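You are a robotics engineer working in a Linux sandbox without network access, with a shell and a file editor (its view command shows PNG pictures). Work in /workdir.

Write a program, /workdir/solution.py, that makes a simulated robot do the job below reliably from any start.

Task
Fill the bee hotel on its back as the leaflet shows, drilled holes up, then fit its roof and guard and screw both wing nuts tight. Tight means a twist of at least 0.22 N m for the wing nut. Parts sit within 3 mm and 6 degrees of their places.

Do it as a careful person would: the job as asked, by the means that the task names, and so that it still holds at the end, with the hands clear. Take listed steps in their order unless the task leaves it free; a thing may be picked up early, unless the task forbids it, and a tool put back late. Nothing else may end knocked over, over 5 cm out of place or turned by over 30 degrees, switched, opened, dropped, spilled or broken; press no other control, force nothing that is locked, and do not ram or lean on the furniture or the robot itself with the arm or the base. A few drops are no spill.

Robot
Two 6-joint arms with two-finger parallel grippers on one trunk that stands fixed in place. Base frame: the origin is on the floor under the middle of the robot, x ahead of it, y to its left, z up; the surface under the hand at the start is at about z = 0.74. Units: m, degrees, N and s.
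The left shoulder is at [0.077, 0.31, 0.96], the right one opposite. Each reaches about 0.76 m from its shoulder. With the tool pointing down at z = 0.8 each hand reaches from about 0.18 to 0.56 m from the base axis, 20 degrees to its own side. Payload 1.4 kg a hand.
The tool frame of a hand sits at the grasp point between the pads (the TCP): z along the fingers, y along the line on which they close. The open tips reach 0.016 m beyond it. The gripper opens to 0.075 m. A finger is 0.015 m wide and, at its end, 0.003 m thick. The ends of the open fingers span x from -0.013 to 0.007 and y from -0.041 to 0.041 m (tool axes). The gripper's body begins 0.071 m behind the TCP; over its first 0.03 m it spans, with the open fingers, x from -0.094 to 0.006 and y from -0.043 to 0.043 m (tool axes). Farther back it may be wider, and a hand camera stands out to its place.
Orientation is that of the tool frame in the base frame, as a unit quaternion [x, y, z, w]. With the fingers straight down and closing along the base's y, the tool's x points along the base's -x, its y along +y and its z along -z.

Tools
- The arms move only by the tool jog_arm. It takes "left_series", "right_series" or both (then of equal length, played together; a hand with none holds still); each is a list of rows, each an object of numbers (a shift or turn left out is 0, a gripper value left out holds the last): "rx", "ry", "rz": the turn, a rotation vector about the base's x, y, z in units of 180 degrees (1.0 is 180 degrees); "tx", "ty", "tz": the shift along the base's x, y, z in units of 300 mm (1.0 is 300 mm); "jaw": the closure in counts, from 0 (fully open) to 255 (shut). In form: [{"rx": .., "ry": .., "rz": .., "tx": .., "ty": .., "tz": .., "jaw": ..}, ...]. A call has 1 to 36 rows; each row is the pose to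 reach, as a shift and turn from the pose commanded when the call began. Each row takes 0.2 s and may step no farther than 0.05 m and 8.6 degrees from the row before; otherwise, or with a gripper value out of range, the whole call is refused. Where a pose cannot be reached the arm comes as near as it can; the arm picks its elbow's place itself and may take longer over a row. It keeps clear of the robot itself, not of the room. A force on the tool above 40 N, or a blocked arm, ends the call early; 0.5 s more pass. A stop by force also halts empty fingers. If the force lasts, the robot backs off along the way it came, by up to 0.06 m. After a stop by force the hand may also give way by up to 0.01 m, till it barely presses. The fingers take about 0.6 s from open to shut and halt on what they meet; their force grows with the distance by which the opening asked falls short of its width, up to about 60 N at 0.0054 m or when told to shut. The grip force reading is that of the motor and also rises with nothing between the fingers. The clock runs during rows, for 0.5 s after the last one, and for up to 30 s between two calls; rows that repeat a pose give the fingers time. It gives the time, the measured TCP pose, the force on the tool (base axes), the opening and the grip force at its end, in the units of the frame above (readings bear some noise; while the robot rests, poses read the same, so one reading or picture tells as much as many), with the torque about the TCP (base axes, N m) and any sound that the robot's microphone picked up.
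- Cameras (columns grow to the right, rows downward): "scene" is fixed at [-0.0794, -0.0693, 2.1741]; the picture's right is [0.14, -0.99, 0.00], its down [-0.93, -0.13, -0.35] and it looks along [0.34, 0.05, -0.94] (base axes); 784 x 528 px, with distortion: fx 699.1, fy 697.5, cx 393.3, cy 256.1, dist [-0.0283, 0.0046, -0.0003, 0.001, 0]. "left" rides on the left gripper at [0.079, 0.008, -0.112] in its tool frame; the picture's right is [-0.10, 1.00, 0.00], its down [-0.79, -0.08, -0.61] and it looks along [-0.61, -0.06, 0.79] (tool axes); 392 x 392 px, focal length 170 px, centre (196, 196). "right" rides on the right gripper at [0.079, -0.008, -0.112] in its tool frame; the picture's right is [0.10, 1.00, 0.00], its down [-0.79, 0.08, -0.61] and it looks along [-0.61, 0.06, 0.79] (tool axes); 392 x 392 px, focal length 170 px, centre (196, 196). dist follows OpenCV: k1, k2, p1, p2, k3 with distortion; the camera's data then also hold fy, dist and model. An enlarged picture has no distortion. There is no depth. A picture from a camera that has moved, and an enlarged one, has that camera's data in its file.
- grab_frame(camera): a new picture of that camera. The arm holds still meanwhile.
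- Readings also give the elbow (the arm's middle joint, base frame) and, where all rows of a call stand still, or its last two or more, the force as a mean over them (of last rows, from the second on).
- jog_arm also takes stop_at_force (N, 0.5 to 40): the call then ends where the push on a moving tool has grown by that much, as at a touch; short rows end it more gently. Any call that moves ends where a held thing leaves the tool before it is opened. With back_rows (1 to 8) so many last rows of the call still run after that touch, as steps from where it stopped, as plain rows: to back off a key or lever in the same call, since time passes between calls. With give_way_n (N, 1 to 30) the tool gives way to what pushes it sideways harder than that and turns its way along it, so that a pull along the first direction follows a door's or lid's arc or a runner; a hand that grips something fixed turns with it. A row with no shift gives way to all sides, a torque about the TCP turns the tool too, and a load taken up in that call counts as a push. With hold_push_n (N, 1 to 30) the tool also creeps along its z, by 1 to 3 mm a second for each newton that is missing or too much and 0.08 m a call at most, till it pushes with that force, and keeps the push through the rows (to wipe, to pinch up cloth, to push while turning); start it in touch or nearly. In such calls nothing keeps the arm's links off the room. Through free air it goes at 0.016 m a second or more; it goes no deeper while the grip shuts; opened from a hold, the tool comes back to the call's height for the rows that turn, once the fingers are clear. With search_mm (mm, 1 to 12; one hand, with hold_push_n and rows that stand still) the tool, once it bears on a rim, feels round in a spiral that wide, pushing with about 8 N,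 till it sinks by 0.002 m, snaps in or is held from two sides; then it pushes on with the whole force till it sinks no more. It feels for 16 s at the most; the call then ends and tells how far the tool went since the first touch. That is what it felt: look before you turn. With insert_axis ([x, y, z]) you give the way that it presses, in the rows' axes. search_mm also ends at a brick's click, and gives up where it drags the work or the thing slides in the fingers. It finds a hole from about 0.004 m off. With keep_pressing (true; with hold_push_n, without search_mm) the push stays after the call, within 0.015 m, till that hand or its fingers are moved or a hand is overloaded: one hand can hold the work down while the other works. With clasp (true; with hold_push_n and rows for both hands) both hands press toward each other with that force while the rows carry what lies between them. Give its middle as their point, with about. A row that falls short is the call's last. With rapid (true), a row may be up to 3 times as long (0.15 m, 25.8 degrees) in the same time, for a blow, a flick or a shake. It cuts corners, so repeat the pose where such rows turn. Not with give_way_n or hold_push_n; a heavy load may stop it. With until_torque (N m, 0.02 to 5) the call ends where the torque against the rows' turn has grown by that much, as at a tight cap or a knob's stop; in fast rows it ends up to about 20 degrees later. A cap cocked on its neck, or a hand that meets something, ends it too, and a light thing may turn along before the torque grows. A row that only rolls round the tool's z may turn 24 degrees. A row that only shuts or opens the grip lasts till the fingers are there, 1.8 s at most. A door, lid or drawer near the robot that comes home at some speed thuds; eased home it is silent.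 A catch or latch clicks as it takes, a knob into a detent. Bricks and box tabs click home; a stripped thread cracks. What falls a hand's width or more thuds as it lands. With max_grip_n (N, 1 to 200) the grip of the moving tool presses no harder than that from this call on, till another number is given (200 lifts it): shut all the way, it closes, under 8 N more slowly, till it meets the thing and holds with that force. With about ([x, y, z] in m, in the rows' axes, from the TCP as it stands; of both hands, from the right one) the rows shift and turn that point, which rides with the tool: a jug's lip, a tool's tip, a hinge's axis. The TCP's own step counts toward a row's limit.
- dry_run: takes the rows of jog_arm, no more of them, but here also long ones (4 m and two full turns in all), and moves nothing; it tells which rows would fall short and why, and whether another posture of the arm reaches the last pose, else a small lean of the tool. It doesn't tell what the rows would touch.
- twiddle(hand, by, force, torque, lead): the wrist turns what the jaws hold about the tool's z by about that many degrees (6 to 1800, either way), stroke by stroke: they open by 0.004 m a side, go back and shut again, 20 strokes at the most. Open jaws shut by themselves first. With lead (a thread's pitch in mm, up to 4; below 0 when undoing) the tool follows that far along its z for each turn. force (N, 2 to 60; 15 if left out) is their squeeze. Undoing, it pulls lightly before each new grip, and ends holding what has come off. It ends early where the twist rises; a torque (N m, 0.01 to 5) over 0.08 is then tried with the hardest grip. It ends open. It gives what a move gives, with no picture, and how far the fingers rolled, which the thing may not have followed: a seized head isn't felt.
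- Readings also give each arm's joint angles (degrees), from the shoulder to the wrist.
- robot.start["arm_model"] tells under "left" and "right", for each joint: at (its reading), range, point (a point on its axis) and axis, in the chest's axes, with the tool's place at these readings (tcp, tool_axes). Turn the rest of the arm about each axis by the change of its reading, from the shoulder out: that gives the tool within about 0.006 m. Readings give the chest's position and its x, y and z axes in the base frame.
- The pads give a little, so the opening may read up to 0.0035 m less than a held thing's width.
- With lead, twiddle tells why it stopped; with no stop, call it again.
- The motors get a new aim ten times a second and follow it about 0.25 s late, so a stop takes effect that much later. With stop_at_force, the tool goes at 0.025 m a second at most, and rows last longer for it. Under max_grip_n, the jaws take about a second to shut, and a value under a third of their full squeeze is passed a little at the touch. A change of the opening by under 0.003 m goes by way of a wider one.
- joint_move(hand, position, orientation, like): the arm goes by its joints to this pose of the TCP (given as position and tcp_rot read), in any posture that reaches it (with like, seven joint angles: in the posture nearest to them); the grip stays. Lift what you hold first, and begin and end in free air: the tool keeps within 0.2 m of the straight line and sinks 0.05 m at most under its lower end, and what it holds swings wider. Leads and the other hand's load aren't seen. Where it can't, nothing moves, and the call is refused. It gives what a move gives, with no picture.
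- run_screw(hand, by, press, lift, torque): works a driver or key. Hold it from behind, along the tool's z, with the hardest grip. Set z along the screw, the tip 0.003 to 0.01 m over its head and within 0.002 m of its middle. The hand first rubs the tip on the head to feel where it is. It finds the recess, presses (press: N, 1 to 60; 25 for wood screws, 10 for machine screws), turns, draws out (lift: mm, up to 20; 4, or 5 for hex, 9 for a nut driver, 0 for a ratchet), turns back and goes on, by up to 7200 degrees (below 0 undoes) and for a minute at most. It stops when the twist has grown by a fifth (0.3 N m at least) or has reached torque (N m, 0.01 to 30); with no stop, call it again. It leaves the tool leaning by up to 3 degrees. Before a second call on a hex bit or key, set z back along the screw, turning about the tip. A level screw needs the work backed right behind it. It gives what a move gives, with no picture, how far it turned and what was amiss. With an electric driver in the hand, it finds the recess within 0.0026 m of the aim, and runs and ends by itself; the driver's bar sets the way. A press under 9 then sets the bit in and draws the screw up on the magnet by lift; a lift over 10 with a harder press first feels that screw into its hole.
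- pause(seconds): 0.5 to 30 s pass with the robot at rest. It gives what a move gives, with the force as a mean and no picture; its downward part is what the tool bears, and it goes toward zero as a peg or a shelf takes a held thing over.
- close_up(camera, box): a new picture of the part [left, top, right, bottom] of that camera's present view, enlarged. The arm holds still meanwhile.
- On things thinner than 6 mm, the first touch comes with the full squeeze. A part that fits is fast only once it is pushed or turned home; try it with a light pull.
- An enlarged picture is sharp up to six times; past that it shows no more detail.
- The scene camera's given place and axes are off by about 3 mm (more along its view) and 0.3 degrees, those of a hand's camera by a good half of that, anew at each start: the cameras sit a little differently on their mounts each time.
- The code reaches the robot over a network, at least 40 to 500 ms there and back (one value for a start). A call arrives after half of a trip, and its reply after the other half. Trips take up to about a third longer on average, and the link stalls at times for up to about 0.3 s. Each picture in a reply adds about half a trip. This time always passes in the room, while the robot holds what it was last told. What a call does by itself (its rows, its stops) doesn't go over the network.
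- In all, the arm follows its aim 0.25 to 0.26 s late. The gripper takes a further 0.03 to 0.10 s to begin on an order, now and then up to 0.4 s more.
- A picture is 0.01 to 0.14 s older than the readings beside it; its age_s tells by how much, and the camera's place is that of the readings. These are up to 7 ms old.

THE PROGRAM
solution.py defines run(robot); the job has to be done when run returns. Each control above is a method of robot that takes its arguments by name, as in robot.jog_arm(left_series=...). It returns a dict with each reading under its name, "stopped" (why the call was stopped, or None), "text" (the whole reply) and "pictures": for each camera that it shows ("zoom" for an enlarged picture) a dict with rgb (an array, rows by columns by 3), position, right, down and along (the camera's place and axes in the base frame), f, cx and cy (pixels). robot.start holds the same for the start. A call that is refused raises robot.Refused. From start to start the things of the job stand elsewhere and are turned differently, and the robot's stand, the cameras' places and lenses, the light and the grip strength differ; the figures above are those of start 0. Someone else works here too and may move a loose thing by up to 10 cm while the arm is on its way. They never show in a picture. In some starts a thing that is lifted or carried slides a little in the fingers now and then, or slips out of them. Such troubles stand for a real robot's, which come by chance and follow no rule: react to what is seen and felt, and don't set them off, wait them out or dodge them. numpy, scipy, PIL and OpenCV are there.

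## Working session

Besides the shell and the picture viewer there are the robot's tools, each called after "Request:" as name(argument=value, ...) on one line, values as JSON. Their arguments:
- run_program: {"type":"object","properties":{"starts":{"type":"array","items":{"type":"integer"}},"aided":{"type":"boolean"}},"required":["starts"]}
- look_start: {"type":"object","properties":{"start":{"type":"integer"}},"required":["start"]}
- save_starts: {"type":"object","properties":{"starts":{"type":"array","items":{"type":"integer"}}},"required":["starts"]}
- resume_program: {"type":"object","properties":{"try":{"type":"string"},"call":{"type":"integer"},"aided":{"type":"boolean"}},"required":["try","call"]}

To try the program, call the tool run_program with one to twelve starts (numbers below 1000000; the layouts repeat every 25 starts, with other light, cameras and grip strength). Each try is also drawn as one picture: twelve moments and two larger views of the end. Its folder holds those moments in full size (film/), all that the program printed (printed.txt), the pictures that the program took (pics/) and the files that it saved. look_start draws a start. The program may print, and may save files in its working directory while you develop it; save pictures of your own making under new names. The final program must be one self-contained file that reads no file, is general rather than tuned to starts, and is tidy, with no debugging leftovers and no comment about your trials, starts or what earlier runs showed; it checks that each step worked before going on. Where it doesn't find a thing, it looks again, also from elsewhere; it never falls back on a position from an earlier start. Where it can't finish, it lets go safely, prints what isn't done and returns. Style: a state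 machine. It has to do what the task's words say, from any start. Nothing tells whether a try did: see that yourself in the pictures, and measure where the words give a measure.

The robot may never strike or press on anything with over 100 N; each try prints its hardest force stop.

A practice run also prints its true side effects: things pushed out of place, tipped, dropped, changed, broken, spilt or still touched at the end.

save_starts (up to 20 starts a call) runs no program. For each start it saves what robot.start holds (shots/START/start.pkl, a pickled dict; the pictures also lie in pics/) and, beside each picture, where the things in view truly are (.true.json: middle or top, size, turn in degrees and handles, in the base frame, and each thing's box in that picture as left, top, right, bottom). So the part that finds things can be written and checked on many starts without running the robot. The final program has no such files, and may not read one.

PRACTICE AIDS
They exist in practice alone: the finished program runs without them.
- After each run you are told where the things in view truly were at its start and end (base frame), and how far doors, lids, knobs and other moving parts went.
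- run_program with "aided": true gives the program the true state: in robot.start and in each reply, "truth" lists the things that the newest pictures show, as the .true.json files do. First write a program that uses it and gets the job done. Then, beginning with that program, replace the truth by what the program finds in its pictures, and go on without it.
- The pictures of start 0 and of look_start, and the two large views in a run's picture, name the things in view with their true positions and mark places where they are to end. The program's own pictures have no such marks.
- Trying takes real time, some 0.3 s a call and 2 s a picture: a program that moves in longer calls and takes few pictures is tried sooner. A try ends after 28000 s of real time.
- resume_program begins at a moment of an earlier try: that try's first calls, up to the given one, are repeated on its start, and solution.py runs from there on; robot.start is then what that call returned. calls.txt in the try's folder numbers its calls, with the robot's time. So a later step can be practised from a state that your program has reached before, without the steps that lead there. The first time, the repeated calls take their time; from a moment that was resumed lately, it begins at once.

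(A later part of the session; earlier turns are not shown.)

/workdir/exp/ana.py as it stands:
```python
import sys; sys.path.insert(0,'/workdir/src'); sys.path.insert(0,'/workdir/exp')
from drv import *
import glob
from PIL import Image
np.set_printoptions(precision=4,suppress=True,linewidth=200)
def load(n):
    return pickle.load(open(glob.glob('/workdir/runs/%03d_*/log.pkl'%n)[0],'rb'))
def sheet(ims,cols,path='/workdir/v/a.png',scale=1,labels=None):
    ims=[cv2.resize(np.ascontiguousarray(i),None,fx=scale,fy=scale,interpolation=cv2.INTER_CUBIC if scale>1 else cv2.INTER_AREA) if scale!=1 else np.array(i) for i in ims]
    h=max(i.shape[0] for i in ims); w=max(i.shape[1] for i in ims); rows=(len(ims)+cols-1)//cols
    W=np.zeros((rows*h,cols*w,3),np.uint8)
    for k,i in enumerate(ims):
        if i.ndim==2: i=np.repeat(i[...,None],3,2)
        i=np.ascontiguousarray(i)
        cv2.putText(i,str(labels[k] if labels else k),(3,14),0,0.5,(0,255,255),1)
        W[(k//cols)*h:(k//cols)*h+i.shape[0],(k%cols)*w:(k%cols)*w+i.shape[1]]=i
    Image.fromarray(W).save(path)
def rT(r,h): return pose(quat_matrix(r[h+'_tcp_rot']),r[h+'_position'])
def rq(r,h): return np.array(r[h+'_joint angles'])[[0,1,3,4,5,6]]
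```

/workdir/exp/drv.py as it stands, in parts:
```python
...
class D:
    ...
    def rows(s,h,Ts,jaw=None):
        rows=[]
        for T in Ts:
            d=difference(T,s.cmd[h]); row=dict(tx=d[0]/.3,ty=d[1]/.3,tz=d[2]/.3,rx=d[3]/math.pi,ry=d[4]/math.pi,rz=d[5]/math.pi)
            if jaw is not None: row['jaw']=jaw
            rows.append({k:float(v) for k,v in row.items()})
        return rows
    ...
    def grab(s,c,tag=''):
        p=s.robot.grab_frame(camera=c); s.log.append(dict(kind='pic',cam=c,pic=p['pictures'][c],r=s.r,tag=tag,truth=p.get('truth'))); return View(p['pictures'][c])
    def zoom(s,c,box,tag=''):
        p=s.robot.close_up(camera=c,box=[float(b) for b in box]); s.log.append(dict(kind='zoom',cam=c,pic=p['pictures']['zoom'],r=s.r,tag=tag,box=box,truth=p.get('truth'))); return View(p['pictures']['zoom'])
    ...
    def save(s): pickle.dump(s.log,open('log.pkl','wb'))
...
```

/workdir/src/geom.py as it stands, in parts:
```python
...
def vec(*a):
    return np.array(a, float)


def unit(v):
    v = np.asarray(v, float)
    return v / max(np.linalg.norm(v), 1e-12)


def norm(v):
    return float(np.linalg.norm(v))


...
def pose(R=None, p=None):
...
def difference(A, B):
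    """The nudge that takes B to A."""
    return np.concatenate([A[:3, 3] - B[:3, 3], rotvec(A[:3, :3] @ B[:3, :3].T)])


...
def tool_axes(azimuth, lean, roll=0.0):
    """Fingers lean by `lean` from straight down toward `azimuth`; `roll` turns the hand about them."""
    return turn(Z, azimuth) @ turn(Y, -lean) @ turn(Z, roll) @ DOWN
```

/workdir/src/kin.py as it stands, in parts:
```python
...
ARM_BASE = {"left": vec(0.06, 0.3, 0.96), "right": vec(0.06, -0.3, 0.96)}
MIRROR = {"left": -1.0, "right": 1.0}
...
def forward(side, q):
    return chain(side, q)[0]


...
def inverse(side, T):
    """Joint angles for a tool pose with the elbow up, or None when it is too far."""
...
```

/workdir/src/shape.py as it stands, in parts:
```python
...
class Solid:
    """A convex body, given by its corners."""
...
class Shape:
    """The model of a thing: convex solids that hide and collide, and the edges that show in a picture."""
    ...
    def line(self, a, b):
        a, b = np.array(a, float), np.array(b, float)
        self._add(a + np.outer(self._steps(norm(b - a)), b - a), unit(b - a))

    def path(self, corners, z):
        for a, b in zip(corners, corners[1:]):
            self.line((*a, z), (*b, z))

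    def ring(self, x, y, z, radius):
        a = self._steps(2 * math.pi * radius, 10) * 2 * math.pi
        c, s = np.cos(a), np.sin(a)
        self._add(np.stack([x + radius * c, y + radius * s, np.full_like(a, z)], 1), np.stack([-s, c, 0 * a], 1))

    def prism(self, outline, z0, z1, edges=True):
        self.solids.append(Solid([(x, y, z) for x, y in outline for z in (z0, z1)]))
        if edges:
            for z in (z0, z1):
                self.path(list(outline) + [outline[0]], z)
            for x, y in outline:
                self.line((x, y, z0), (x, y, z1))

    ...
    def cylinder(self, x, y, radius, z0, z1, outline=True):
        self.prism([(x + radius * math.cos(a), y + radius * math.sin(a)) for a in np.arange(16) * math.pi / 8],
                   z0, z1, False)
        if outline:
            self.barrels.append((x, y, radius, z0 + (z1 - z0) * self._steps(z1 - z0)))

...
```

View /workdir/v/a.png

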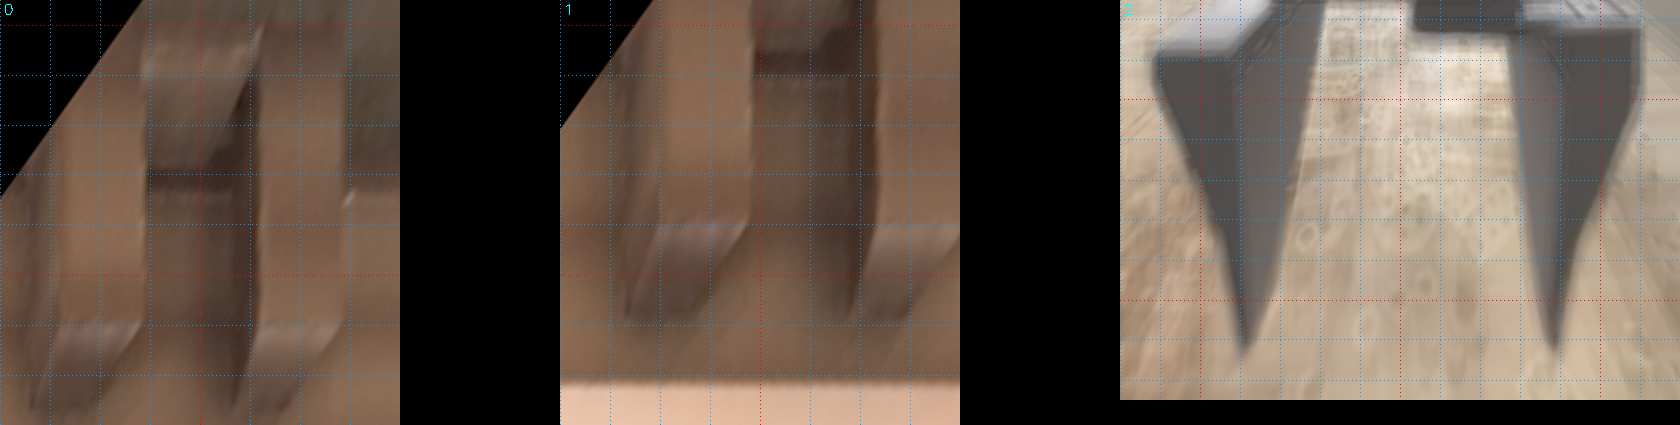

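```bash
cd /workdir
cat > src/things.py <<'E'
from shape import *

TABLE, TRAY = 0.74, 0.748
LENGTH = 0.058
RIM, FLOOR, PEG_TOP, STUD_TOP, STUD_X = 0.072, 0.012, 0.038, 0.094, 0.0786
CANE_PEGS = [(-0.0365 + i * 0.0212, -0.031 + j * 0.0135) for j in (1, -1) for i in (1, 0, -1)]
TUBE_PEGS = [(0.0365 + i * 0.016, 0.031 + j * 0.01325) for j in (1, -1) for i in (1, -1)]
LUG_TOP, LEDGE = 0.0587, 0.0055
GUARD_PLATE = 0.007


def case_shape():
    s = Shape(0.005)
    outer, inner, groove, half = (0.085, 0.074), (0.0691, 0.0583), (0.0741, 0.0632), 0.0046
    s.box(-outer[0], outer[0], -outer[1], outer[1], 0, FLOOR, False)
    for a in (-1, 1):
        s.box(a * groove[0], a * outer[0], -outer[1], outer[1], 0, RIM, False)
        s.box(-outer[0], outer[0], a * groove[1], a * outer[1], 0, RIM, False)
        for b in (-1, 1):
            s.box(a * inner[0], a * outer[0], b * half, b * outer[1], 0, RIM, False)
            s.box(a * half, a * outer[0], b * inner[1], b * outer[1], 0, RIM, False)
            s.path([(a * x, b * y) for x, y in ((groove[0], 0), (groove[0], half), (inner[0], half), inner,
                                                (half, inner[1]), (half, groove[1]), (0, groove[1]))], RIM)
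            s.line((a * outer[0], b * outer[1], 0), (a * outer[0], b * outer[1], RIM))
            s.line((a * inner[0], b * half, FLOOR), (a * inner[0], b * half, RIM))
            s.line((a * half, b * inner[1], FLOOR), (a * half, b * inner[1], RIM))
        s.cylinder(a * STUD_X, 0, 0.0029, RIM, STUD_TOP)
        s.prism([(a * 0.017, 0.074), (a * 0.027, 0.074), (a * 0.028, 0.083), (a * 0.0117, 0.083)], 0, LUG_TOP, False)
    for pegs, radius in ((CANE_PEGS, 0.0047), (TUBE_PEGS, 0.0082)):
        for x, y in pegs:
            s.cylinder(x, y, radius, FLOOR, PEG_TOP - 0.0008)
            s.ring(x, y, PEG_TOP, radius - 0.0009)
    s.box(0.0353, 0.0377, -inner[1], -0.005, FLOOR, 0.032, False)
    for z in (0, RIM):
        s.path([(a * outer[0], b * outer[1]) for a, b in ((1, 1), (-1, 1), (-1, -1), (1, -1), (1, 1))], z)
    return s


def divider_shape(half, notch_up):
    s, t, n = Shape(), 0.0039, 0.0047
    edge, root, back = (LENGTH, LENGTH - 0.0292, 0) if notch_up else (0, 0.0292, LENGTH)
    outline = [(-half, back), (half, back), (half, edge), (n, edge), (n, root), (-n, root), (-n, edge), (-half, edge)]
    s.plate(outline, t)
    s.box(-half, half, -t, t, root, back, False)
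    for a in (-1, 1):
        s.box(a * n, a * half, -t, t, 0, LENGTH, False)
    return s


def pipe_shape(radius, bore):
    s = Shape(0.003)
    s.cylinder(0, 0, radius, 0, LENGTH)
    for z, inward in ((0, 0.0005), (LENGTH, -0.0005)):
        s.ring(0, 0, z + inward, radius - 0.0002)
        s.ring(0, 0, z, bore)
    return s


def block_shape():
    s = Shape()
    s.box(-0.0144, 0.0144, -0.0254, 0.0254, 0, LENGTH)
    return s


def log_shape():
    s = Shape()
    s.cylinder(0, 0, 0.025, 0, LENGTH)
    for z in (0.0003, LENGTH - 0.0003):
        s.ring(0, 0, z, 0.0248)
    return s


ROOF_FOOT, ROOF_APEX, ROOF_BOARD, ROOF_TOP = 0.0868, 0.0461, 0.0092, 0.0865


def roof_shape():
    s = Shape(0.005)
    s.prism([(-ROOF_FOOT, 0), (ROOF_FOOT, 0), (0, ROOF_APEX)], 0, 0.06)
    s.prism([(-0.0103, 0), (-0.0157, -0.009), (0.0157, -0.009), (0.0103, 0)], 0, 0.06)
    out = unit([ROOF_APEX, ROOF_FOOT])
    end = vec(0.0983, ROOF_APEX * (1 - 0.0983 / ROOF_FOOT))
    for a in (-1, 1):
        s.prism([(0, ROOF_APEX), end * (a, 1), (end + out * ROOF_BOARD) * (a, 1),
                 (0, ROOF_APEX + ROOF_BOARD / out[1])], 0, ROOF_TOP)
    return s


def guard_shape():
    s = Shape(0.005)
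    outer, inner, bar = (0.0868, 0.0719), (0.0712, 0.0602), 0.009
    for z in (0, GUARD_PLATE):
        s.path([(a * outer[0], b * outer[1]) for a, b in ((1, 1), (-1, 1), (-1, -1), (1, -1), (1, 1))], z)
        for b in (-1, 1):
            s.path([(a * inner[0], b * y) for a, y in ((1, bar), (-1, bar), (-1, inner[1]), (1, inner[1]), (1, bar))], z)
    for a in (-1, 1):
        s.box(a * inner[0], a * outer[0], -outer[1], outer[1], 0, GUARD_PLATE, False)
        s.box(-outer[0], outer[0], a * inner[1], a * outer[1], 0, GUARD_PLATE, False)
        s.ring(a * STUD_X, 0, GUARD_PLATE, 0.0035)
    s.box(-outer[0], outer[0], -bar, bar, 0, GUARD_PLATE, False)
    s.box(-0.0287, 0.0287, -0.0056, 0.0056, GUARD_PLATE, 0.0223)
    return s


def nut_shape():
    s = Shape(0.002)
    s.cylinder(0, 0, 0.0072, 0, 0.0115)
    for z in (0, 0.0115):
        s.ring(0, 0, z, 0.0071)
        s.ring(0, 0, z, 0.0036)
    for a in (-1, 1):
        wing = [(a * x, z) for x, z in ((0.0072, 0.0028), (0.0119, 0.0043), (0.0177, 0.0127), (0.0162, 0.0203),
                                        (0.0114, 0.0203), (0.0072, 0.0115))]
        s.plate(wing, 0.0016)
        s.solids.append(Solid([(x, y, z) for x, z in wing for y in (-0.0016, 0.0016)]))
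    return s


def finger_solids(gap):
    """The two fingers in the tool frame, each as a thin tip and a thick root."""
    sections = ((0.016, -0.005, 0.0045, 0.0022), (-0.015, -0.029, 0.007, 0.0068), (-0.06, -0.08, 0.009, 0.024))
    return [Solid([(x, side * (gap / 2 + y), z) for z, x0, x1, thick in pair for x in (x0, x1) for y in (0, thick)])
            for side in (-1, 1) for pair in zip(sections, sections[1:])]
E
python3 - <<'E'
import re
p='/workdir/src/shape.py'; s=open(p).read()
s=s.replace('''    def prism(self''','''    def plate(self, outline, half):
        """The edges of a flat piece whose outline is given in x and z."""
        for (xa, za), (xb, zb) in zip(outline, outline[1:] + outline[:1]):
            self.line((xa, -half, za), (xa, half, za))
            for y in (-half, half):
                self.line((xa, y, za), (xb, y, zb))

    def prism(self''',1)
open(p,'w').write(s)
E
cat > solution.py <<'E'
import sys; sys.path.insert(0,'/workdir/exp')
from drv import *
import time
def both(d,Ts,hold=4):
    qs={h:(inverse(h,d.cmd[h]),inverse(h,T)) for h,T in Ts.items()}; n=2
    while True:
        s=(1-np.cos(np.arange(n+1)/n*np.pi))/2; s=.5*s+.5*np.arange(n+1)/n
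        P={h:[forward(h,a+(b-a)*x) for x in s] for h,(a,b) in qs.items()}
        ds=[difference(b,a) for p in P.values() for a,b in zip(p,p[1:])]
        if max(norm(x[:3]) for x in ds)<0.048 and max(norm(x[3:]) for x in ds)<0.145: break
        n+=1
    r=d.robot.jog_arm(**{h+'_series':d.rows(h,(p[1:]+[p[-1]]*hold)[:36]) for h,p in P.items()}); d.r=r
    for h in P: d.cmd[h]=P[h][-1]
    for k in r:
        if 'reach' in k:
            print(k,r[k])
            for h in P: d.cmd[h]=d.T(h)
def cam_at(h,r,az,lean,z,roll=0):
    R=tool_axes(az*-MIRROR[h],lean,roll); a=math.radians(az*-MIRROR[h]); c=ARM_BASE[h]+r*vec(math.cos(a),math.sin(a),0); c[2]=z
    return pose(R,c-R@vec(.079,0,-.113))
def run(robot):
    t0=time.time(); d=D(robot)
    seq=[(.24,-5,-5,1.09),(.33,-35,0,1.08),(.36,-25,25,1.06),(.36,15,25,1.06),(.33,15,0,1.08),(.26,35,-5,1.09),(.27,-55,-5,1.09)]
    park=(.22,60,0,1.12)
    both(d,{h:cam_at(h,*park) for h in ('left','right')},0)
    for h in ('left','right'):
        for s in seq:
            both(d,{h:cam_at(h,*s)}); d.grab(h,'survey')
            for box in ([0,0,196,196],[98,0,294,196],[196,0,392,196]): d.zoom(h,box,'tile')
        both(d,{h:cam_at(h,*park)},0)
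    d.save(); print('real',t0,time.time())
E
python3 - <<'E'
import sys; sys.path.insert(0,'/workdir'); from solution import *
for s in [(.24,-5,-5,1.09),(.33,-35,0,1.08),(.36,-25,25,1.06),(.36,15,25,1.06),(.33,15,0,1.08),(.26,35,-5,1.09),(.27,-55,-5,1.09),(.22,60,0,1.12)]:
    T=cam_at('left',*s); print(np.round(T[:3,3],3),np.round(inverse('left',T)))
E
```

```text
[0.368 0.273 0.971] [ 5. 23. 81. 82. 90. -0.]
[0.395 0.065 0.967] [35. 46. 44. 91. 90.  0.]
[0.494 0.097 0.991] [25. 35. 57. 63. 90.  0.]
[0.523 0.424 0.991] [-15.  35.  57.  63.  90.  -0.]
[0.455 0.406 0.967] [-15.  46.  44.  91.  90.  -0.]
[0.329 0.489 0.971] [-35.  27.  74.  84.  90.  -0.]
[0.254 0.022 0.971] [55. 30. 70. 85. 90. -0.]
[0.21  0.559 1.007] [-60.  16.  80.  84.  90.  -0.]
```

```bash
cd /workdir && sed -i 's/(.33,-35,0,1.08)/(.32,-35,5,1.08)/; s/(.33,15,0,1.08)/(.32,15,5,1.08)/' solution.py
```

```text
(no output)
```

Request:
run_program(starts=[0,26,52,78,4,30,56,7,33,59,10,36])

```text
start 0: the program ran to its end; ended at 62 s after 73 calls; force stops 0; side effects: none; picture: runs/012_start0/film.png
truly, at the start (base frame, m): hotel case middle [0.501, -0.04, 0.787], turned 89.0 degrees; long divider middle [0.603, 0.289, 0.777], turned -90.0 degrees; short divider middle [0.548, 0.289, 0.777], turned -90.0 degrees; bamboo cane middle [0.505, 0.112, 0.777], turned 65.0 degrees; bamboo cane middle [0.37, 0.192, 0.777], turned 174.0 degrees; bamboo cane middle [0.409, 0.056, 0.748], turned -180.0 degrees; bamboo cane middle [0.383, 0.272, 0.777], turned 92.0 degrees; bamboo cane middle [0.311, 0.429, 0.769], turned 45.0 degrees; bamboo cane middle [0.412, 0.136, 0.777], turned 176.0 degrees; nesting tube middle [0.507, 0.26, 0.777], turned -23.0 degrees; nesting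 tube middle [0.336, 0.338, 0.777], turned 165.0 degrees; nesting tube middle [0.352, 0.491, 0.769], turned -104.0 degrees; nesting tube middle [0.342, -0.076, 0.769], turned 135.0 degrees; drilled block middle [0.471, 0.166, 0.777], turned 64.0 degrees; drilled block middle [0.482, 0.467, 0.769], turned 15.0 degrees; birch log middle [0.724, 0.253, 0.769], turned 136.0 degrees
truly, at the end (base frame, m): hotel case middle [0.501, -0.04, 0.787], turned 89.0 degrees; long divider middle [0.603, 0.289, 0.777], turned -90.0 degrees; short divider middle [0.548, 0.289, 0.777], turned -90.0 degrees; bamboo cane middle [0.505, 0.112, 0.777], turned 65.0 degrees; bamboo cane middle [0.37, 0.192, 0.777], turned 174.0 degrees; bamboo cane middle [0.409, 0.056, 0.748], turned -180.0 degrees; bamboo cane middle [0.383, 0.272, 0.777], turned 92.0 degrees; bamboo cane middle [0.311, 0.429, 0.769], turned 45.0 degrees; bamboo cane middle [0.412, 0.136, 0.777], turned 176.0 degrees; nesting tube middle [0.507, 0.26, 0.777], turned -23.0 degrees; nesting tube middle [0.336, 0.338, 0.777], turned 165.0 degrees; nesting tube middle [0.352, 0.491, 0.769], turned -104.0 degrees; nesting tube middle [0.342, -0.076, 0.769], turned 135.0 degrees; drilled block middle [0.471, 0.166, 0.777], turned 64.0 degrees; drilled block middle [0.482, 0.467, 0.769], turned 15.0 degrees; birch log middle [0.724, 0.253, 0.769], turned 136.0 degrees
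real 1797953710.9636014 1797953814.276397

start 26: the program ran to its end; ended at 62 s after 73 calls; force stops 0; side effects: none; picture: runs/012_start26/film.png
truly, at the start (base frame, m): hotel case middle [0.461, 0.04, 0.787], turned -141.0 degrees; long divider middle [0.555, 0.39, 0.777], turned -90.0 degrees; short divider middle [0.5, 0.39, 0.777], turned -90.0 degrees; bamboo cane middle [0.231, 0.398, 0.769], turned 175.0 degrees; bamboo cane middle [0.376, 0.414, 0.777], turned -21.0 degrees; bamboo cane middle [0.354, 0.368, 0.777], turned 38.0 degrees; bamboo cane middle [0.25, 0.074, 0.769], turned -101.0 degrees; bamboo cane middle [0.416, 0.325, 0.777], turned -105.0 degrees; bamboo cane middle [0.235, 0.351, 0.769], turned -79.0 degrees; nesting tube middle [0.439, 0.236, 0.777], turned 110.0 degrees; nesting tube middle [0.505, 0.521, 0.769], turned 32.0 degrees; nesting tube middle [0.432, 0.441, 0.777], turned -156.0 degrees; nesting tube middle [0.69, 0.409, 0.769], turned 117.0 degrees; drilled block middle [0.549, 0.251, 0.777], turned 144.0 degrees; drilled block middle [0.371, 0.498, 0.776], turned -34.0 degrees; birch log middle [0.67, 0.324, 0.769], turned 106.0 degrees
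truly, at the end (base frame, m): hotel case middle [0.461, 0.04, 0.787], turned -141.0 degrees; long divider middle [0.555, 0.39, 0.777], turned -90.0 degrees; short divider middle [0.5, 0.39, 0.777], turned -90.0 degrees; bamboo cane middle [0.376, 0.414, 0.777], turned -21.0 degrees; bamboo cane middle [0.354, 0.368, 0.777], turned 38.0 degrees; bamboo cane middle [0.25, 0.074, 0.769], turned -101.0 degrees; bamboo cane middle [0.416, 0.325, 0.777], turned -105.0 degrees; nesting tube middle [0.439, 0.236, 0.777], turned 110.0 degrees; nesting tube middle [0.505, 0.521, 0.769], turned 32.0 degrees; nesting tube middle [0.432, 0.441, 0.777], turned -156.0 degrees; nesting tube middle [0.69, 0.409, 0.769], turned 117.0 degrees; drilled block middle [0.549, 0.251, 0.777], turned 144.0 degrees; birch log middle [0.67, 0.324, 0.769], turned 106.0 degrees; gable roof middle [0.591, -0.324, 0.791], turned 154.0 degrees; mesh guard middle [0.344, -0.244, 0.765], turned 180.0 degrees; wing nut middle [0.566, -0.169, 0.758], turned -82.0 degrees
real 1797953674.453616 1797953784.2752295

start 52: the program ran to its end; ended at 63 s after 73 calls; force stops 0; side effects: none; picture: runs/012_start52/film.png
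truly, at the start (base frame, m): hotel case middle [0.477, 0.046, 0.787], turned -104.0 degrees; long divider middle [0.605, 0.39, 0.777], turned -90.0 degrees; short divider middle [0.55, 0.39, 0.777], turned -90.0 degrees; bamboo cane middle [0.477, 0.578, 0.769], turned 101.0 degrees; bamboo cane middle [0.579, 0.458, 0.777], turned -5.0 degrees; bamboo cane middle [0.282, 0.34, 0.769], turned -152.0 degrees; bamboo cane middle [0.329, 0.131, 0.769], turned 19.0 degrees; bamboo cane middle [0.301, 0.252, 0.769], turned 119.0 degrees; bamboo cane middle [0.514, 0.399, 0.777], turned -91.0 degrees; nesting tube middle [0.361, 0.532, 0.751], turned 180.0 degrees; nesting tube middle [0.342, 0.066, 0.769], turned -178.0 degrees; nesting tube middle [0.48, 0.529, 0.751], turned 173.0 degrees; nesting tube middle [0.339, 0.301, 0.777], turned 128.0 degrees; drilled block middle [0.569, 0.586, 0.769], turned 55.0 degrees; drilled block middle [0.667, 0.322, 0.769], turned 139.0 degrees; birch log middle [0.565, 0.231, 0.777], turned -25.0 degrees
truly, at the end (base frame, m): hotel case middle [0.477, 0.046, 0.787], turned -104.0 degrees; long divider middle [0.605, 0.39, 0.777], turned -90.0 degrees; short divider middle [0.55, 0.39, 0.777], turned -90.0 degrees; bamboo cane middle [0.477, 0.578, 0.769], turned 101.0 degrees; bamboo cane middle [0.579, 0.458, 0.777], turned -5.0 degrees; bamboo cane middle [0.282, 0.34, 0.769], turned -152.0 degrees; bamboo cane middle [0.329, 0.131, 0.769], turned 19.0 degrees; bamboo cane middle [0.301, 0.252, 0.769], turned 119.0 degrees; bamboo cane middle [0.514, 0.399, 0.777], turned -91.0 degrees; nesting tube middle [0.361, 0.532, 0.751], turned 180.0 degrees; nesting tube middle [0.342, 0.066, 0.769], turned -178.0 degrees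; nesting tube middle [0.48, 0.529, 0.751], turned 173.0 degrees; nesting tube middle [0.339, 0.301, 0.777], turned 128.0 degrees; drilled block middle [0.569, 0.586, 0.769], turned 55.0 degrees; drilled block middle [0.667, 0.322, 0.769], turned 139.0 degrees; birch log middle [0.565, 0.231, 0.777], turned -25.0 degrees
real 1797953747.9577556 1797953846.0712278

start 78: the program ran to its end; ended at 75 s after 73 calls; force stops 0; side effects: none; picture: runs/012_start78/film.png
truly, at the start (base frame, m): hotel case middle [0.476, -0.005, 0.787], turned -90.0 degrees; long divider middle [0.605, 0.34, 0.777], turned -90.0 degrees; short divider middle [0.55, 0.34, 0.777], turned -90.0 degrees; bamboo cane middle [0.368, 0.489, 0.769], turned -175.0 degrees; bamboo cane middle [0.374, 0.419, 0.777], turned 127.0 degrees; bamboo cane middle [0.588, 0.198, 0.777], turned -164.0 degrees; bamboo cane middle [0.675, 0.273, 0.769], turned -116.0 degrees; bamboo cane middle [0.421, 0.36, 0.777], turned 176.0 degrees; bamboo cane middle [0.445, 0.49, 0.769], turned -174.0 degrees; nesting tube middle [0.287, 0.372, 0.769], turned 127.0 degrees; nesting tube middle [0.316, 0.097, 0.769], turned -31.0 degrees; nesting tube middle [0.37, 0.378, 0.777], turned -5.0 degrees; nesting tube middle [0.364, 0.046, 0.769], turned 69.0 degrees; drilled block middle [0.292, 0.449, 0.773], turned 88.0 degrees; drilled block middle [0.393, 0.307, 0.777], turned 57.0 degrees; birch log middle [0.532, 0.223, 0.777], turned 166.0 degrees
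truly, at the end (base frame, m): hotel case middle [0.476, -0.005, 0.787], turned -90.0 degrees; long divider middle [0.605, 0.34, 0.777], turned -90.0 degrees; short divider middle [0.55, 0.34, 0.777], turned -90.0 degrees; bamboo cane middle [0.588, 0.198, 0.777], turned -164.0 degrees; bamboo cane middle [0.675, 0.273, 0.769], turned -116.0 degrees; bamboo cane middle [0.445, 0.49, 0.769], turned -174.0 degrees; nesting tube middle [0.316, 0.097, 0.769], turned -31.0 degrees; nesting tube middle [0.364, 0.046, 0.769], turned 69.0 degrees; birch log middle [0.532, 0.223, 0.777], turned 166.0 degrees; gable roof middle [0.613, -0.407, 0.791], turned 172.0 degrees; mesh guard middle [0.479, -0.201, 0.766], turned 80.0 degrees; wing nut middle [0.41, -0.534, 0.75], turned 150.0 degrees; wing nut middle [0.397, -0.372, 0.758], turned 155.0 degrees; kitchen scale middle [0.1, 0.858, 0.919], turned 0.0 degrees; parts board middle [0.475, -0.3, 0.748], turned -90.0 degrees
real 1797953709.9885495 1797953823.352426

start 4: the program ran to its end; ended at 68 s after 73 calls; force stops 0; side effects: none; picture: runs/012_start4/film.png
truly, at the start (base frame, m): hotel case middle [0.402, 0.036, 0.787], turned -29.0 degrees; long divider middle [0.605, 0.39, 0.777], turned -90.0 degrees; short divider middle [0.55, 0.39, 0.777], turned -90.0 degrees; bamboo cane middle [0.419, 0.578, 0.769], turned -123.0 degrees; bamboo cane middle [0.499, 0.558, 0.769], turned -125.0 degrees; bamboo cane middle [0.376, 0.548, 0.769], turned -74.0 degrees; bamboo cane middle [0.44, 0.178, 0.769], turned -143.0 degrees; bamboo cane middle [0.559, 0.264, 0.777], turned 179.0 degrees; bamboo cane middle [0.514, 0.249, 0.777], turned -108.0 degrees; nesting tube middle [0.492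, 0.144, 0.751], turned -178.0 degrees; nesting tube middle [0.43, 0.307, 0.777], turned -69.0 degrees; nesting tube middle [0.274, 0.163, 0.751], turned 125.0 degrees; nesting tube middle [0.702, 0.323, 0.769], turned -172.0 degrees; drilled block middle [0.327, 0.328, 0.777], turned 2.0 degrees; drilled block middle [0.373, 0.435, 0.777], turned 176.0 degrees; birch log middle [0.598, 0.168, 0.773], turned -110.0 degrees
truly, at the end (base frame, m): hotel case middle [0.402, 0.036, 0.787], turned -29.0 degrees; long divider middle [0.605, 0.39, 0.777], turned -90.0 degrees; short divider middle [0.55, 0.39, 0.777], turned -90.0 degrees; bamboo cane middle [0.419, 0.578, 0.769], turned -123.0 degrees; bamboo cane middle [0.499, 0.558, 0.769], turned -125.0 degrees; bamboo cane middle [0.376, 0.548, 0.769], turned -74.0 degrees; bamboo cane middle [0.44, 0.178, 0.769], turned -143.0 degrees; bamboo cane middle [0.559, 0.264, 0.777], turned 179.0 degrees; bamboo cane middle [0.514, 0.249, 0.777], turned -108.0 degrees; nesting tube middle [0.492, 0.144, 0.751], turned -178.0 degrees; nesting tube middle [0.43, 0.307, 0.777], turned -69.0 degrees; nesting tube middle [0.274, 0.163, 0.751], turned 125.0 degrees; nesting tube middle [0.702, 0.323, 0.769], turned -172.0 degrees; drilled block middle [0.327, 0.328, 0.777], turned 2.0 degrees; drilled block middle [0.373, 0.435, 0.777], turned 176.0 degrees; birch log middle [0.598, 0.168, 0.773], turned -110.0 degrees
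real 1797953706.026166 1797953818.7087395

start 30: the program ran to its end; ended at 86 s after 73 calls; force stops 0; side effects: none; picture: runs/012_start30/film.png
truly, at the start (base frame, m): hotel case middle [0.392, -0.011, 0.787], turned -122.0 degrees; long divider middle [0.605, 0.34, 0.777], turned -90.0 degrees; short divider middle [0.55, 0.34, 0.777], turned -90.0 degrees; bamboo cane middle [0.294, 0.418, 0.769], turned 139.0 degrees; bamboo cane middle [0.354, 0.392, 0.777], turned -43.0 degrees; bamboo cane middle [0.542, 0.475, 0.748], turned 180.0 degrees; bamboo cane middle [0.614, 0.131, 0.769], turned 103.0 degrees; bamboo cane middle [0.543, 0.228, 0.777], turned -137.0 degrees; bamboo cane middle [0.565, -0.036, 0.769], turned -146.0 degrees; nesting tube middle [0.276, 0.129, 0.751], turned 113.0 degrees; nesting tube middle [0.416, 0.378, 0.777], turned 98.0 degrees; nesting tube middle [0.693, 0.384, 0.769], turned 137.0 degrees; nesting tube middle [0.561, 0.147, 0.777], turned -33.0 degrees; drilled block middle [0.435, 0.489, 0.755], turned 64.0 degrees; drilled block middle [0.474, 0.264, 0.777], turned 149.0 degrees; birch log middle [0.48, 0.196, 0.777], turned -1.0 degrees
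truly, at the end (base frame, m): hotel case middle [0.392, -0.011, 0.787], turned -122.0 degrees; long divider middle [0.605, 0.34, 0.777], turned -90.0 degrees; short divider middle [0.55, 0.34, 0.777], turned -90.0 degrees; bamboo cane middle [0.294, 0.418, 0.769], turned 139.0 degrees; bamboo cane middle [0.354, 0.392, 0.777], turned -43.0 degrees; bamboo cane middle [0.542, 0.475, 0.748], turned 180.0 degrees; bamboo cane middle [0.614, 0.131, 0.769], turned 103.0 degrees; bamboo cane middle [0.543, 0.228, 0.777], turned -137.0 degrees; bamboo cane middle [0.565, -0.036, 0.769], turned -146.0 degrees; nesting tube middle [0.276, 0.129, 0.751], turned 113.0 degrees; nesting tube middle [0.416, 0.378, 0.777], turned 98.0 degrees; nesting tube middle [0.693, 0.384, 0.769], turned 137.0 degrees; nesting tube middle [0.561, 0.147, 0.777], turned -33.0 degrees; drilled block middle [0.435, 0.489, 0.755], turned 64.0 degrees; drilled block middle [0.474, 0.264, 0.777], turned 149.0 degrees; birch log middle [0.48, 0.196, 0.777], turned -1.0 degrees
real 1797953748.6931012 1797953862.2938128

start 56: the program ran to its end; ended at 66 s after 73 calls; force stops 0; side effects: none; picture: runs/012_start56/film.png
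truly, at the start (base frame, m): hotel case middle [0.476, -0.055, 0.787], turned -90.0 degrees; long divider middle [0.605, 0.29, 0.777], turned -90.0 degrees; short divider middle [0.55, 0.29, 0.777], turned -90.0 degrees; bamboo cane middle [0.327, 0.015, 0.769], turned 163.0 degrees; bamboo cane middle [0.383, 0.324, 0.777], turned -36.0 degrees; bamboo cane middle [0.521, 0.373, 0.777], turned -90.0 degrees; bamboo cane middle [0.498, 0.151, 0.777], turned -45.0 degrees; bamboo cane middle [0.594, -0.146, 0.769], turned -105.0 degrees; bamboo cane middle [0.292, -0.092, 0.769], turned 88.0 degrees; nesting tube middle [0.33, 0.3, 0.777], turned 74.0 degrees; nesting tube middle [0.356, -0.03, 0.769], turned -3.0 degrees; nesting tube middle [0.427, 0.418, 0.769], turned 55.0 degrees; nesting tube middle [0.316, 0.429, 0.769], turned -25.0 degrees; drilled block middle [0.611, 0.063, 0.773], turned 139.0 degrees; drilled block middle [0.531, 0.096, 0.777], turned 88.0 degrees; birch log middle [0.778, 0.269, 0.769], turned -134.0 degrees
truly, at the end (base frame, m): hotel case middle [0.476, -0.055, 0.787], turned -90.0 degrees; long divider middle [0.605, 0.29, 0.777], turned -90.0 degrees; short divider middle [0.55, 0.29, 0.777], turned -90.0 degrees; bamboo cane middle [0.327, 0.015, 0.769], turned 163.0 degrees; bamboo cane middle [0.383, 0.324, 0.777], turned -36.0 degrees; bamboo cane middle [0.521, 0.373, 0.777], turned -90.0 degrees; bamboo cane middle [0.498, 0.151, 0.777], turned -45.0 degrees; bamboo cane middle [0.594, -0.146, 0.769], turned -105.0 degrees; bamboo cane middle [0.292, -0.092, 0.769], turned 88.0 degrees; nesting tube middle [0.33, 0.3, 0.777], turned 74.0 degrees; nesting tube middle [0.356, -0.03, 0.769], turned -3.0 degrees; nesting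 tube middle [0.427, 0.418, 0.769], turned 55.0 degrees; nesting tube middle [0.316, 0.429, 0.769], turned -25.0 degrees; drilled block middle [0.611, 0.063, 0.773], turned 139.0 degrees; drilled block middle [0.531, 0.096, 0.777], turned 88.0 degrees; birch log middle [0.778, 0.269, 0.769], turned -134.0 degrees
real 1797953709.287308 1797953818.4564438

start 7: the program ran to its end; ended at 72 s after 73 calls; force stops 0; side effects: none; picture: runs/012_start7/film.png
truly, at the start (base frame, m): hotel case middle [0.367, -0.019, 0.787], turned -91.0 degrees; long divider middle [0.555, 0.29, 0.777], turned -90.0 degrees; short divider middle [0.5, 0.29, 0.777], turned -90.0 degrees; bamboo cane middle [0.352, 0.181, 0.777], turned 74.0 degrees; bamboo cane middle [0.451, 0.29, 0.777], turned 155.0 degrees; bamboo cane middle [0.468, 0.429, 0.748], turned -179.0 degrees; bamboo cane middle [0.582, 0.203, 0.777], turned 94.0 degrees; bamboo cane middle [0.372, 0.439, 0.769], turned -159.0 degrees; bamboo cane middle [0.553, -0.107, 0.769], turned -127.0 degrees; nesting tube middle [0.371, 0.482, 0.769], turned -19.0 degrees; nesting tube middle [0.25, 0.018, 0.769], turned 111.0 degrees; nesting tube middle [0.566, 0.041, 0.751], turned -5.0 degrees; nesting tube middle [0.679, 0.282, 0.769], turned -114.0 degrees; drilled block middle [0.649, 0.389, 0.769], turned -161.0 degrees; drilled block middle [0.463, 0.122, 0.777], turned 85.0 degrees; birch log middle [0.411, 0.372, 0.777], turned -158.0 degrees
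truly, at the end (base frame, m): hotel case middle [0.367, -0.019, 0.787], turned -91.0 degrees; long divider middle [0.555, 0.29, 0.777], turned -90.0 degrees; short divider middle [0.5, 0.29, 0.777], turned -90.0 degrees; bamboo cane middle [0.352, 0.181, 0.777], turned 74.0 degrees; bamboo cane middle [0.451, 0.29, 0.777], turned 155.0 degrees; bamboo cane middle [0.468, 0.429, 0.748], turned -179.0 degrees; bamboo cane middle [0.582, 0.203, 0.777], turned 94.0 degrees; bamboo cane middle [0.372, 0.439, 0.769], turned -159.0 degrees; bamboo cane middle [0.553, -0.107, 0.769], turned -127.0 degrees; nesting tube middle [0.371, 0.482, 0.769], turned -19.0 degrees; nesting tube middle [0.25, 0.018, 0.769], turned 111.0 degrees; nesting tube middle [0.566, 0.041, 0.751], turned -5.0 degrees; nesting tube middle [0.679, 0.282, 0.769], turned -114.0 degrees; drilled block middle [0.649, 0.389, 0.769], turned -161.0 degrees; drilled block middle [0.463, 0.122, 0.777], turned 85.0 degrees; birch log middle [0.411, 0.372, 0.777], turned -158.0 degrees
real 1797953675.3309727 1797953793.208426

start 33: the program ran to its end; ended at 59 s after 73 calls; force stops 0; side effects: none; picture: runs/012_start33/film.png
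truly, at the start (base frame, m): hotel case middle [0.493, 0.079, 0.787], turned -91.0 degrees; long divider middle [0.655, 0.39, 0.777], turned -90.0 degrees; short divider middle [0.6, 0.39, 0.777], turned -90.0 degrees; bamboo cane middle [0.44, 0.194, 0.777], turned -167.0 degrees; bamboo cane middle [0.474, 0.484, 0.777], turned -7.0 degrees; bamboo cane middle [0.524, 0.42, 0.777], turned 20.0 degrees; bamboo cane middle [0.459, 0.234, 0.777], turned -139.0 degrees; bamboo cane middle [0.332, 0.352, 0.769], turned -17.0 degrees; bamboo cane middle [0.38, -0.011, 0.769], turned -149.0 degrees; nesting tube middle [0.58, 0.197, 0.777], turned 89.0 degrees; nesting tube middle [0.727, 0.361, 0.769], turned -121.0 degrees; nesting tube middle [0.375, 0.132, 0.769], turned -17.0 degrees; nesting tube middle [0.331, 0.266, 0.769], turned 67.0 degrees; drilled block middle [0.519, 0.253, 0.777], turned 44.0 degrees; drilled block middle [0.539, 0.563, 0.769], turned -110.0 degrees; birch log middle [0.686, 0.015, 0.769], turned -22.0 degrees
truly, at the end (base frame, m): hotel case middle [0.493, 0.079, 0.787], turned -91.0 degrees; long divider middle [0.655, 0.39, 0.777], turned -90.0 degrees; short divider middle [0.6, 0.39, 0.777], turned -90.0 degrees; bamboo cane middle [0.44, 0.194, 0.777], turned -167.0 degrees; bamboo cane middle [0.474, 0.484, 0.777], turned -7.0 degrees; bamboo cane middle [0.524, 0.42, 0.777], turned 20.0 degrees; bamboo cane middle [0.459, 0.234, 0.777], turned -139.0 degrees; bamboo cane middle [0.332, 0.352, 0.769], turned -17.0 degrees; bamboo cane middle [0.38, -0.011, 0.769], turned -149.0 degrees; nesting tube middle [0.58, 0.197, 0.777], turned 89.0 degrees; nesting tube middle [0.727, 0.361, 0.769], turned -121.0 degrees; nesting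 tube middle [0.375, 0.132, 0.769], turned -17.0 degrees; nesting tube middle [0.331, 0.266, 0.769], turned 67.0 degrees; drilled block middle [0.519, 0.253, 0.777], turned 44.0 degrees; drilled block middle [0.539, 0.563, 0.769], turned -110.0 degrees; birch log middle [0.686, 0.015, 0.769], turned -22.0 degrees
real 1797953675.881618 1797953785.6797063

start 59: the program ran to its end; ended at 64 s after 73 calls; force stops 0; side effects: none; picture: runs/012_start59/film.png
truly, at the start (base frame, m): hotel case middle [0.447, -0.059, 0.787], turned 15.0 degrees; long divider middle [0.605, 0.29, 0.777], turned -90.0 degrees; short divider middle [0.55, 0.29, 0.777], turned -90.0 degrees; bamboo cane middle [0.281, 0.073, 0.769], turned -159.0 degrees; bamboo cane middle [0.283, 0.355, 0.769], turned -113.0 degrees; bamboo cane middle [0.581, -0.001, 0.769], turned -141.0 degrees; bamboo cane middle [0.507, 0.223, 0.777], turned 53.0 degrees; bamboo cane middle [0.316, -0.148, 0.769], turned -141.0 degrees; bamboo cane middle [0.623, -0.156, 0.769], turned -171.0 degrees; nesting tube middle [0.3, 0.401, 0.769], turned 129.0 degrees; nesting tube middle [0.384, 0.316, 0.777], turned -75.0 degrees; nesting tube middle [0.281, 0.259, 0.769], turned 144.0 degrees; nesting tube middle [0.313, 0.019, 0.769], turned -120.0 degrees; drilled block middle [0.37, 0.449, 0.769], turned 135.0 degrees; drilled block middle [0.726, 0.239, 0.769], turned 96.0 degrees; birch log middle [0.497, 0.079, 0.775], turned 97.0 degrees
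truly, at the end (base frame, m): hotel case middle [0.447, -0.059, 0.787], turned 15.0 degrees; long divider middle [0.605, 0.29, 0.777], turned -90.0 degrees; short divider middle [0.55, 0.29, 0.777], turned -90.0 degrees; bamboo cane middle [0.281, 0.073, 0.769], turned -159.0 degrees; bamboo cane middle [0.283, 0.355, 0.769], turned -113.0 degrees; bamboo cane middle [0.581, -0.001, 0.769], turned -141.0 degrees; bamboo cane middle [0.507, 0.223, 0.777], turned 53.0 degrees; bamboo cane middle [0.316, -0.148, 0.769], turned -141.0 degrees; bamboo cane middle [0.623, -0.156, 0.769], turned -171.0 degrees; nesting tube middle [0.3, 0.401, 0.769], turned 129.0 degrees; nesting tube middle [0.384, 0.316, 0.777], turned -75.0 degrees; nesting tube middle [0.281, 0.259, 0.769], turned 144.0 degrees; nesting tube middle [0.313, 0.019, 0.769], turned -120.0 degrees; drilled block middle [0.37, 0.449, 0.769], turned 135.0 degrees; drilled block middle [0.726, 0.239, 0.769], turned 96.0 degrees; birch log middle [0.497, 0.079, 0.775], turned 97.0 degrees
real 1797953675.210493 1797953784.589689

start 10: the program ran to its end; ended at 70 s after 73 calls; force stops 0; side effects: none; picture: runs/012_start10/film.png
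truly, at the start (base frame, m): hotel case middle [0.447, 0.024, 0.787], turned 94.0 degrees; long divider middle [0.605, 0.34, 0.777], turned -90.0 degrees; short divider middle [0.55, 0.34, 0.777], turned -90.0 degrees; bamboo cane middle [0.457, 0.198, 0.777], turned -45.0 degrees; bamboo cane middle [0.28, 0.28, 0.769], turned -82.0 degrees; bamboo cane middle [0.318, 0.052, 0.769], turned -122.0 degrees; bamboo cane middle [0.531, 0.196, 0.777], turned -55.0 degrees; bamboo cane middle [0.617, 0.08, 0.769], turned -7.0 degrees; bamboo cane middle [0.483, 0.39, 0.777], turned -18.0 degrees; nesting tube middle [0.41, 0.163, 0.777], turned 173.0 degrees; nesting tube middle [0.32, 0.108, 0.769], turned 35.0 degrees; nesting tube middle [0.299, 0.215, 0.769], turned 162.0 degrees; nesting tube middle [0.286, 0.478, 0.751], turned -168.0 degrees; drilled block middle [0.458, 0.478, 0.769], turned 146.0 degrees; drilled block middle [0.559, 0.484, 0.755], turned -130.0 degrees; birch log middle [0.49, 0.275, 0.777], turned 147.0 degrees
truly, at the end (base frame, m): hotel case middle [0.447, 0.024, 0.787], turned 94.0 degrees; long divider middle [0.605, 0.34, 0.777], turned -90.0 degrees; bamboo cane middle [0.457, 0.198, 0.777], turned -45.0 degrees; bamboo cane middle [0.28, 0.28, 0.769], turned -82.0 degrees; bamboo cane middle [0.318, 0.052, 0.769], turned -122.0 degrees; bamboo cane middle [0.531, 0.196, 0.777], turned -55.0 degrees; bamboo cane middle [0.617, 0.08, 0.769], turned -7.0 degrees; nesting tube middle [0.41, 0.163, 0.777], turned 173.0 degrees; nesting tube middle [0.32, 0.108, 0.769], turned 35.0 degrees; nesting tube middle [0.299, 0.215, 0.769], turned 162.0 degrees; nesting tube middle [0.286, 0.478, 0.751], turned -168.0 degrees; drilled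 block middle [0.458, 0.478, 0.769], turned 146.0 degrees; drilled block middle [0.559, 0.484, 0.755], turned -130.0 degrees; birch log middle [0.49, 0.275, 0.777], turned 147.0 degrees; gable roof middle [0.606, -0.347, 0.791], turned -118.0 degrees; mesh guard middle [0.381, -0.188, 0.767], turned -30.0 degrees
real 1797953750.7027268 1797953851.1436167

start 36: the program ran to its end; ended at 58 s after 73 calls; force stops 0; side effects: none; picture: runs/012_start36/film.png
truly, at the start (base frame, m): hotel case middle [0.387, -0.061, 0.787], turned -171.0 degrees; long divider middle [0.605, 0.29, 0.777], turned -90.0 degrees; short divider middle [0.55, 0.29, 0.777], turned -90.0 degrees; bamboo cane middle [0.387, 0.131, 0.777], turned 13.0 degrees; bamboo cane middle [0.576, 0.037, 0.769], turned 102.0 degrees; bamboo cane middle [0.472, 0.462, 0.769], turned 123.0 degrees; bamboo cane middle [0.332, 0.274, 0.777], turned 179.0 degrees; bamboo cane middle [0.422, 0.159, 0.777], turned -6.0 degrees; nesting tube middle [0.299, 0.209, 0.769], turned 102.0 degrees; nesting tube middle [0.437, 0.374, 0.777], turned 143.0 degrees; nesting tube middle [0.519, -0.005, 0.769], turned -16.0 degrees; nesting tube middle [0.366, 0.445, 0.769], turned 56.0 degrees; drilled block middle [0.553, 0.112, 0.777], turned 164.0 degrees; drilled block middle [0.495, 0.402, 0.775], turned -178.0 degrees; birch log middle [0.66, 0.205, 0.773], turned -91.0 degrees; gable roof middle [0.557, -0.414, 0.791], turned 77.0 degrees
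truly, at the end (base frame, m): hotel case middle [0.387, -0.061, 0.787], turned -171.0 degrees; long divider middle [0.605, 0.29, 0.777], turned -90.0 degrees; short divider middle [0.55, 0.29, 0.777], turned -90.0 degrees; bamboo cane middle [0.387, 0.131, 0.777], turned 13.0 degrees; bamboo cane middle [0.576, 0.037, 0.769], turned 102.0 degrees; bamboo cane middle [0.472, 0.462, 0.769], turned 123.0 degrees; bamboo cane middle [0.422, 0.159, 0.777], turned -6.0 degrees; nesting tube middle [0.299, 0.209, 0.769], turned 102.0 degrees; nesting tube middle [0.437, 0.374, 0.777], turned 143.0 degrees; nesting tube middle [0.519, -0.005, 0.769], turned -16.0 degrees; drilled block middle [0.553, 0.112, 0.777], turned 164.0 degrees; drilled block middle [0.495, 0.402, 0.775], turned -178.0 degrees; birch log middle [0.66, 0.205, 0.773], turned -91.0 degrees; gable roof middle [0.557, -0.414, 0.791], turned 77.0 degrees; mesh guard middle [0.351, -0.257, 0.765], turned 172.0 degrees; wing nut middle [0.468, -0.47, 0.758], turned 123.0 degrees
real 1797953751.4238248 1797953842.0204775
```

```bash
cd /workdir/runs; tail -qn1 0{12..23}_*/printed.txt
```

```text
real 1797953710.9636014 1797953814.276397
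real 1797953750.7027268 1797953851.1436167
real 1797953674.453616 1797953784.2752295
real 1797953748.6931012 1797953862.2938128
real 1797953675.881618 1797953785.6797063
real 1797953751.4238248 1797953842.0204775
real 1797953706.026166 1797953818.7087395
real 1797953747.9577556 1797953846.0712278
real 1797953709.287308 1797953818.4564438
real 1797953675.210493 1797953784.589689
real 1797953675.3309727 1797953793.208426
real 1797953709.9885495 1797953823.352426tail: cannot open '013_*/printed.txt' for reading: No such file or directory
tail: cannot open '014_*/printed.txt' for reading: No such file or directory
tail: cannot open '015_*/printed.txt' for reading: No such file or directory
tail: cannot open '016_*/printed.txt' for reading: No such file or directory
tail: cannot open '017_*/printed.txt' for reading: No such file or directory
tail: cannot open '018_*/printed.txt' for reading: No such file or directory
tail: cannot open '019_*/printed.txt' for reading: No such file or directory
tail: cannot open '020_*/printed.txt' for reading: No such file or directory
tail: cannot open '021_*/printed.txt' for reading: No such file or directory
tail: cannot open '022_*/printed.txt' for reading: No such file or directory
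tail: cannot open '023_*/printed.txt' for reading: No such file or directory
```

```bash
cd /workdir
cd exp && cat >> ana.py <<'E'
import json
STARTS=[0,26,52,78,4,30,56,7,33,59,10,36]
def loads(n,s): return pickle.load(open('/workdir/runs/%03d_start%d/log.pkl'%(n,s),'rb'))
def truth(s):
    out={}
    for f in glob.glob('/workdir/shots/%d/pics/*.true.json'%(s%25)):
        for t in json.load(open(f))['things']: out[(t['name'],tuple(t['centre']))]=t
    return list(out.values())
E
cat > t5.py <<'E'
from ana import *
ims=[]
for s,ks in ((30,(0,1,2,3,4)),(10,(0,3,4,7,9)),(52,(1,2,8,10,11)),(33,(2,6,7,8,10))):
    zs=[e for e in loads(12,s) if e['kind']=='pic']
    ims+=[zs[k]['pic']['rgb'][:250] for k in ks]
sheet(ims,4)
E
python3 t5.py
```

```text
(no output)
```

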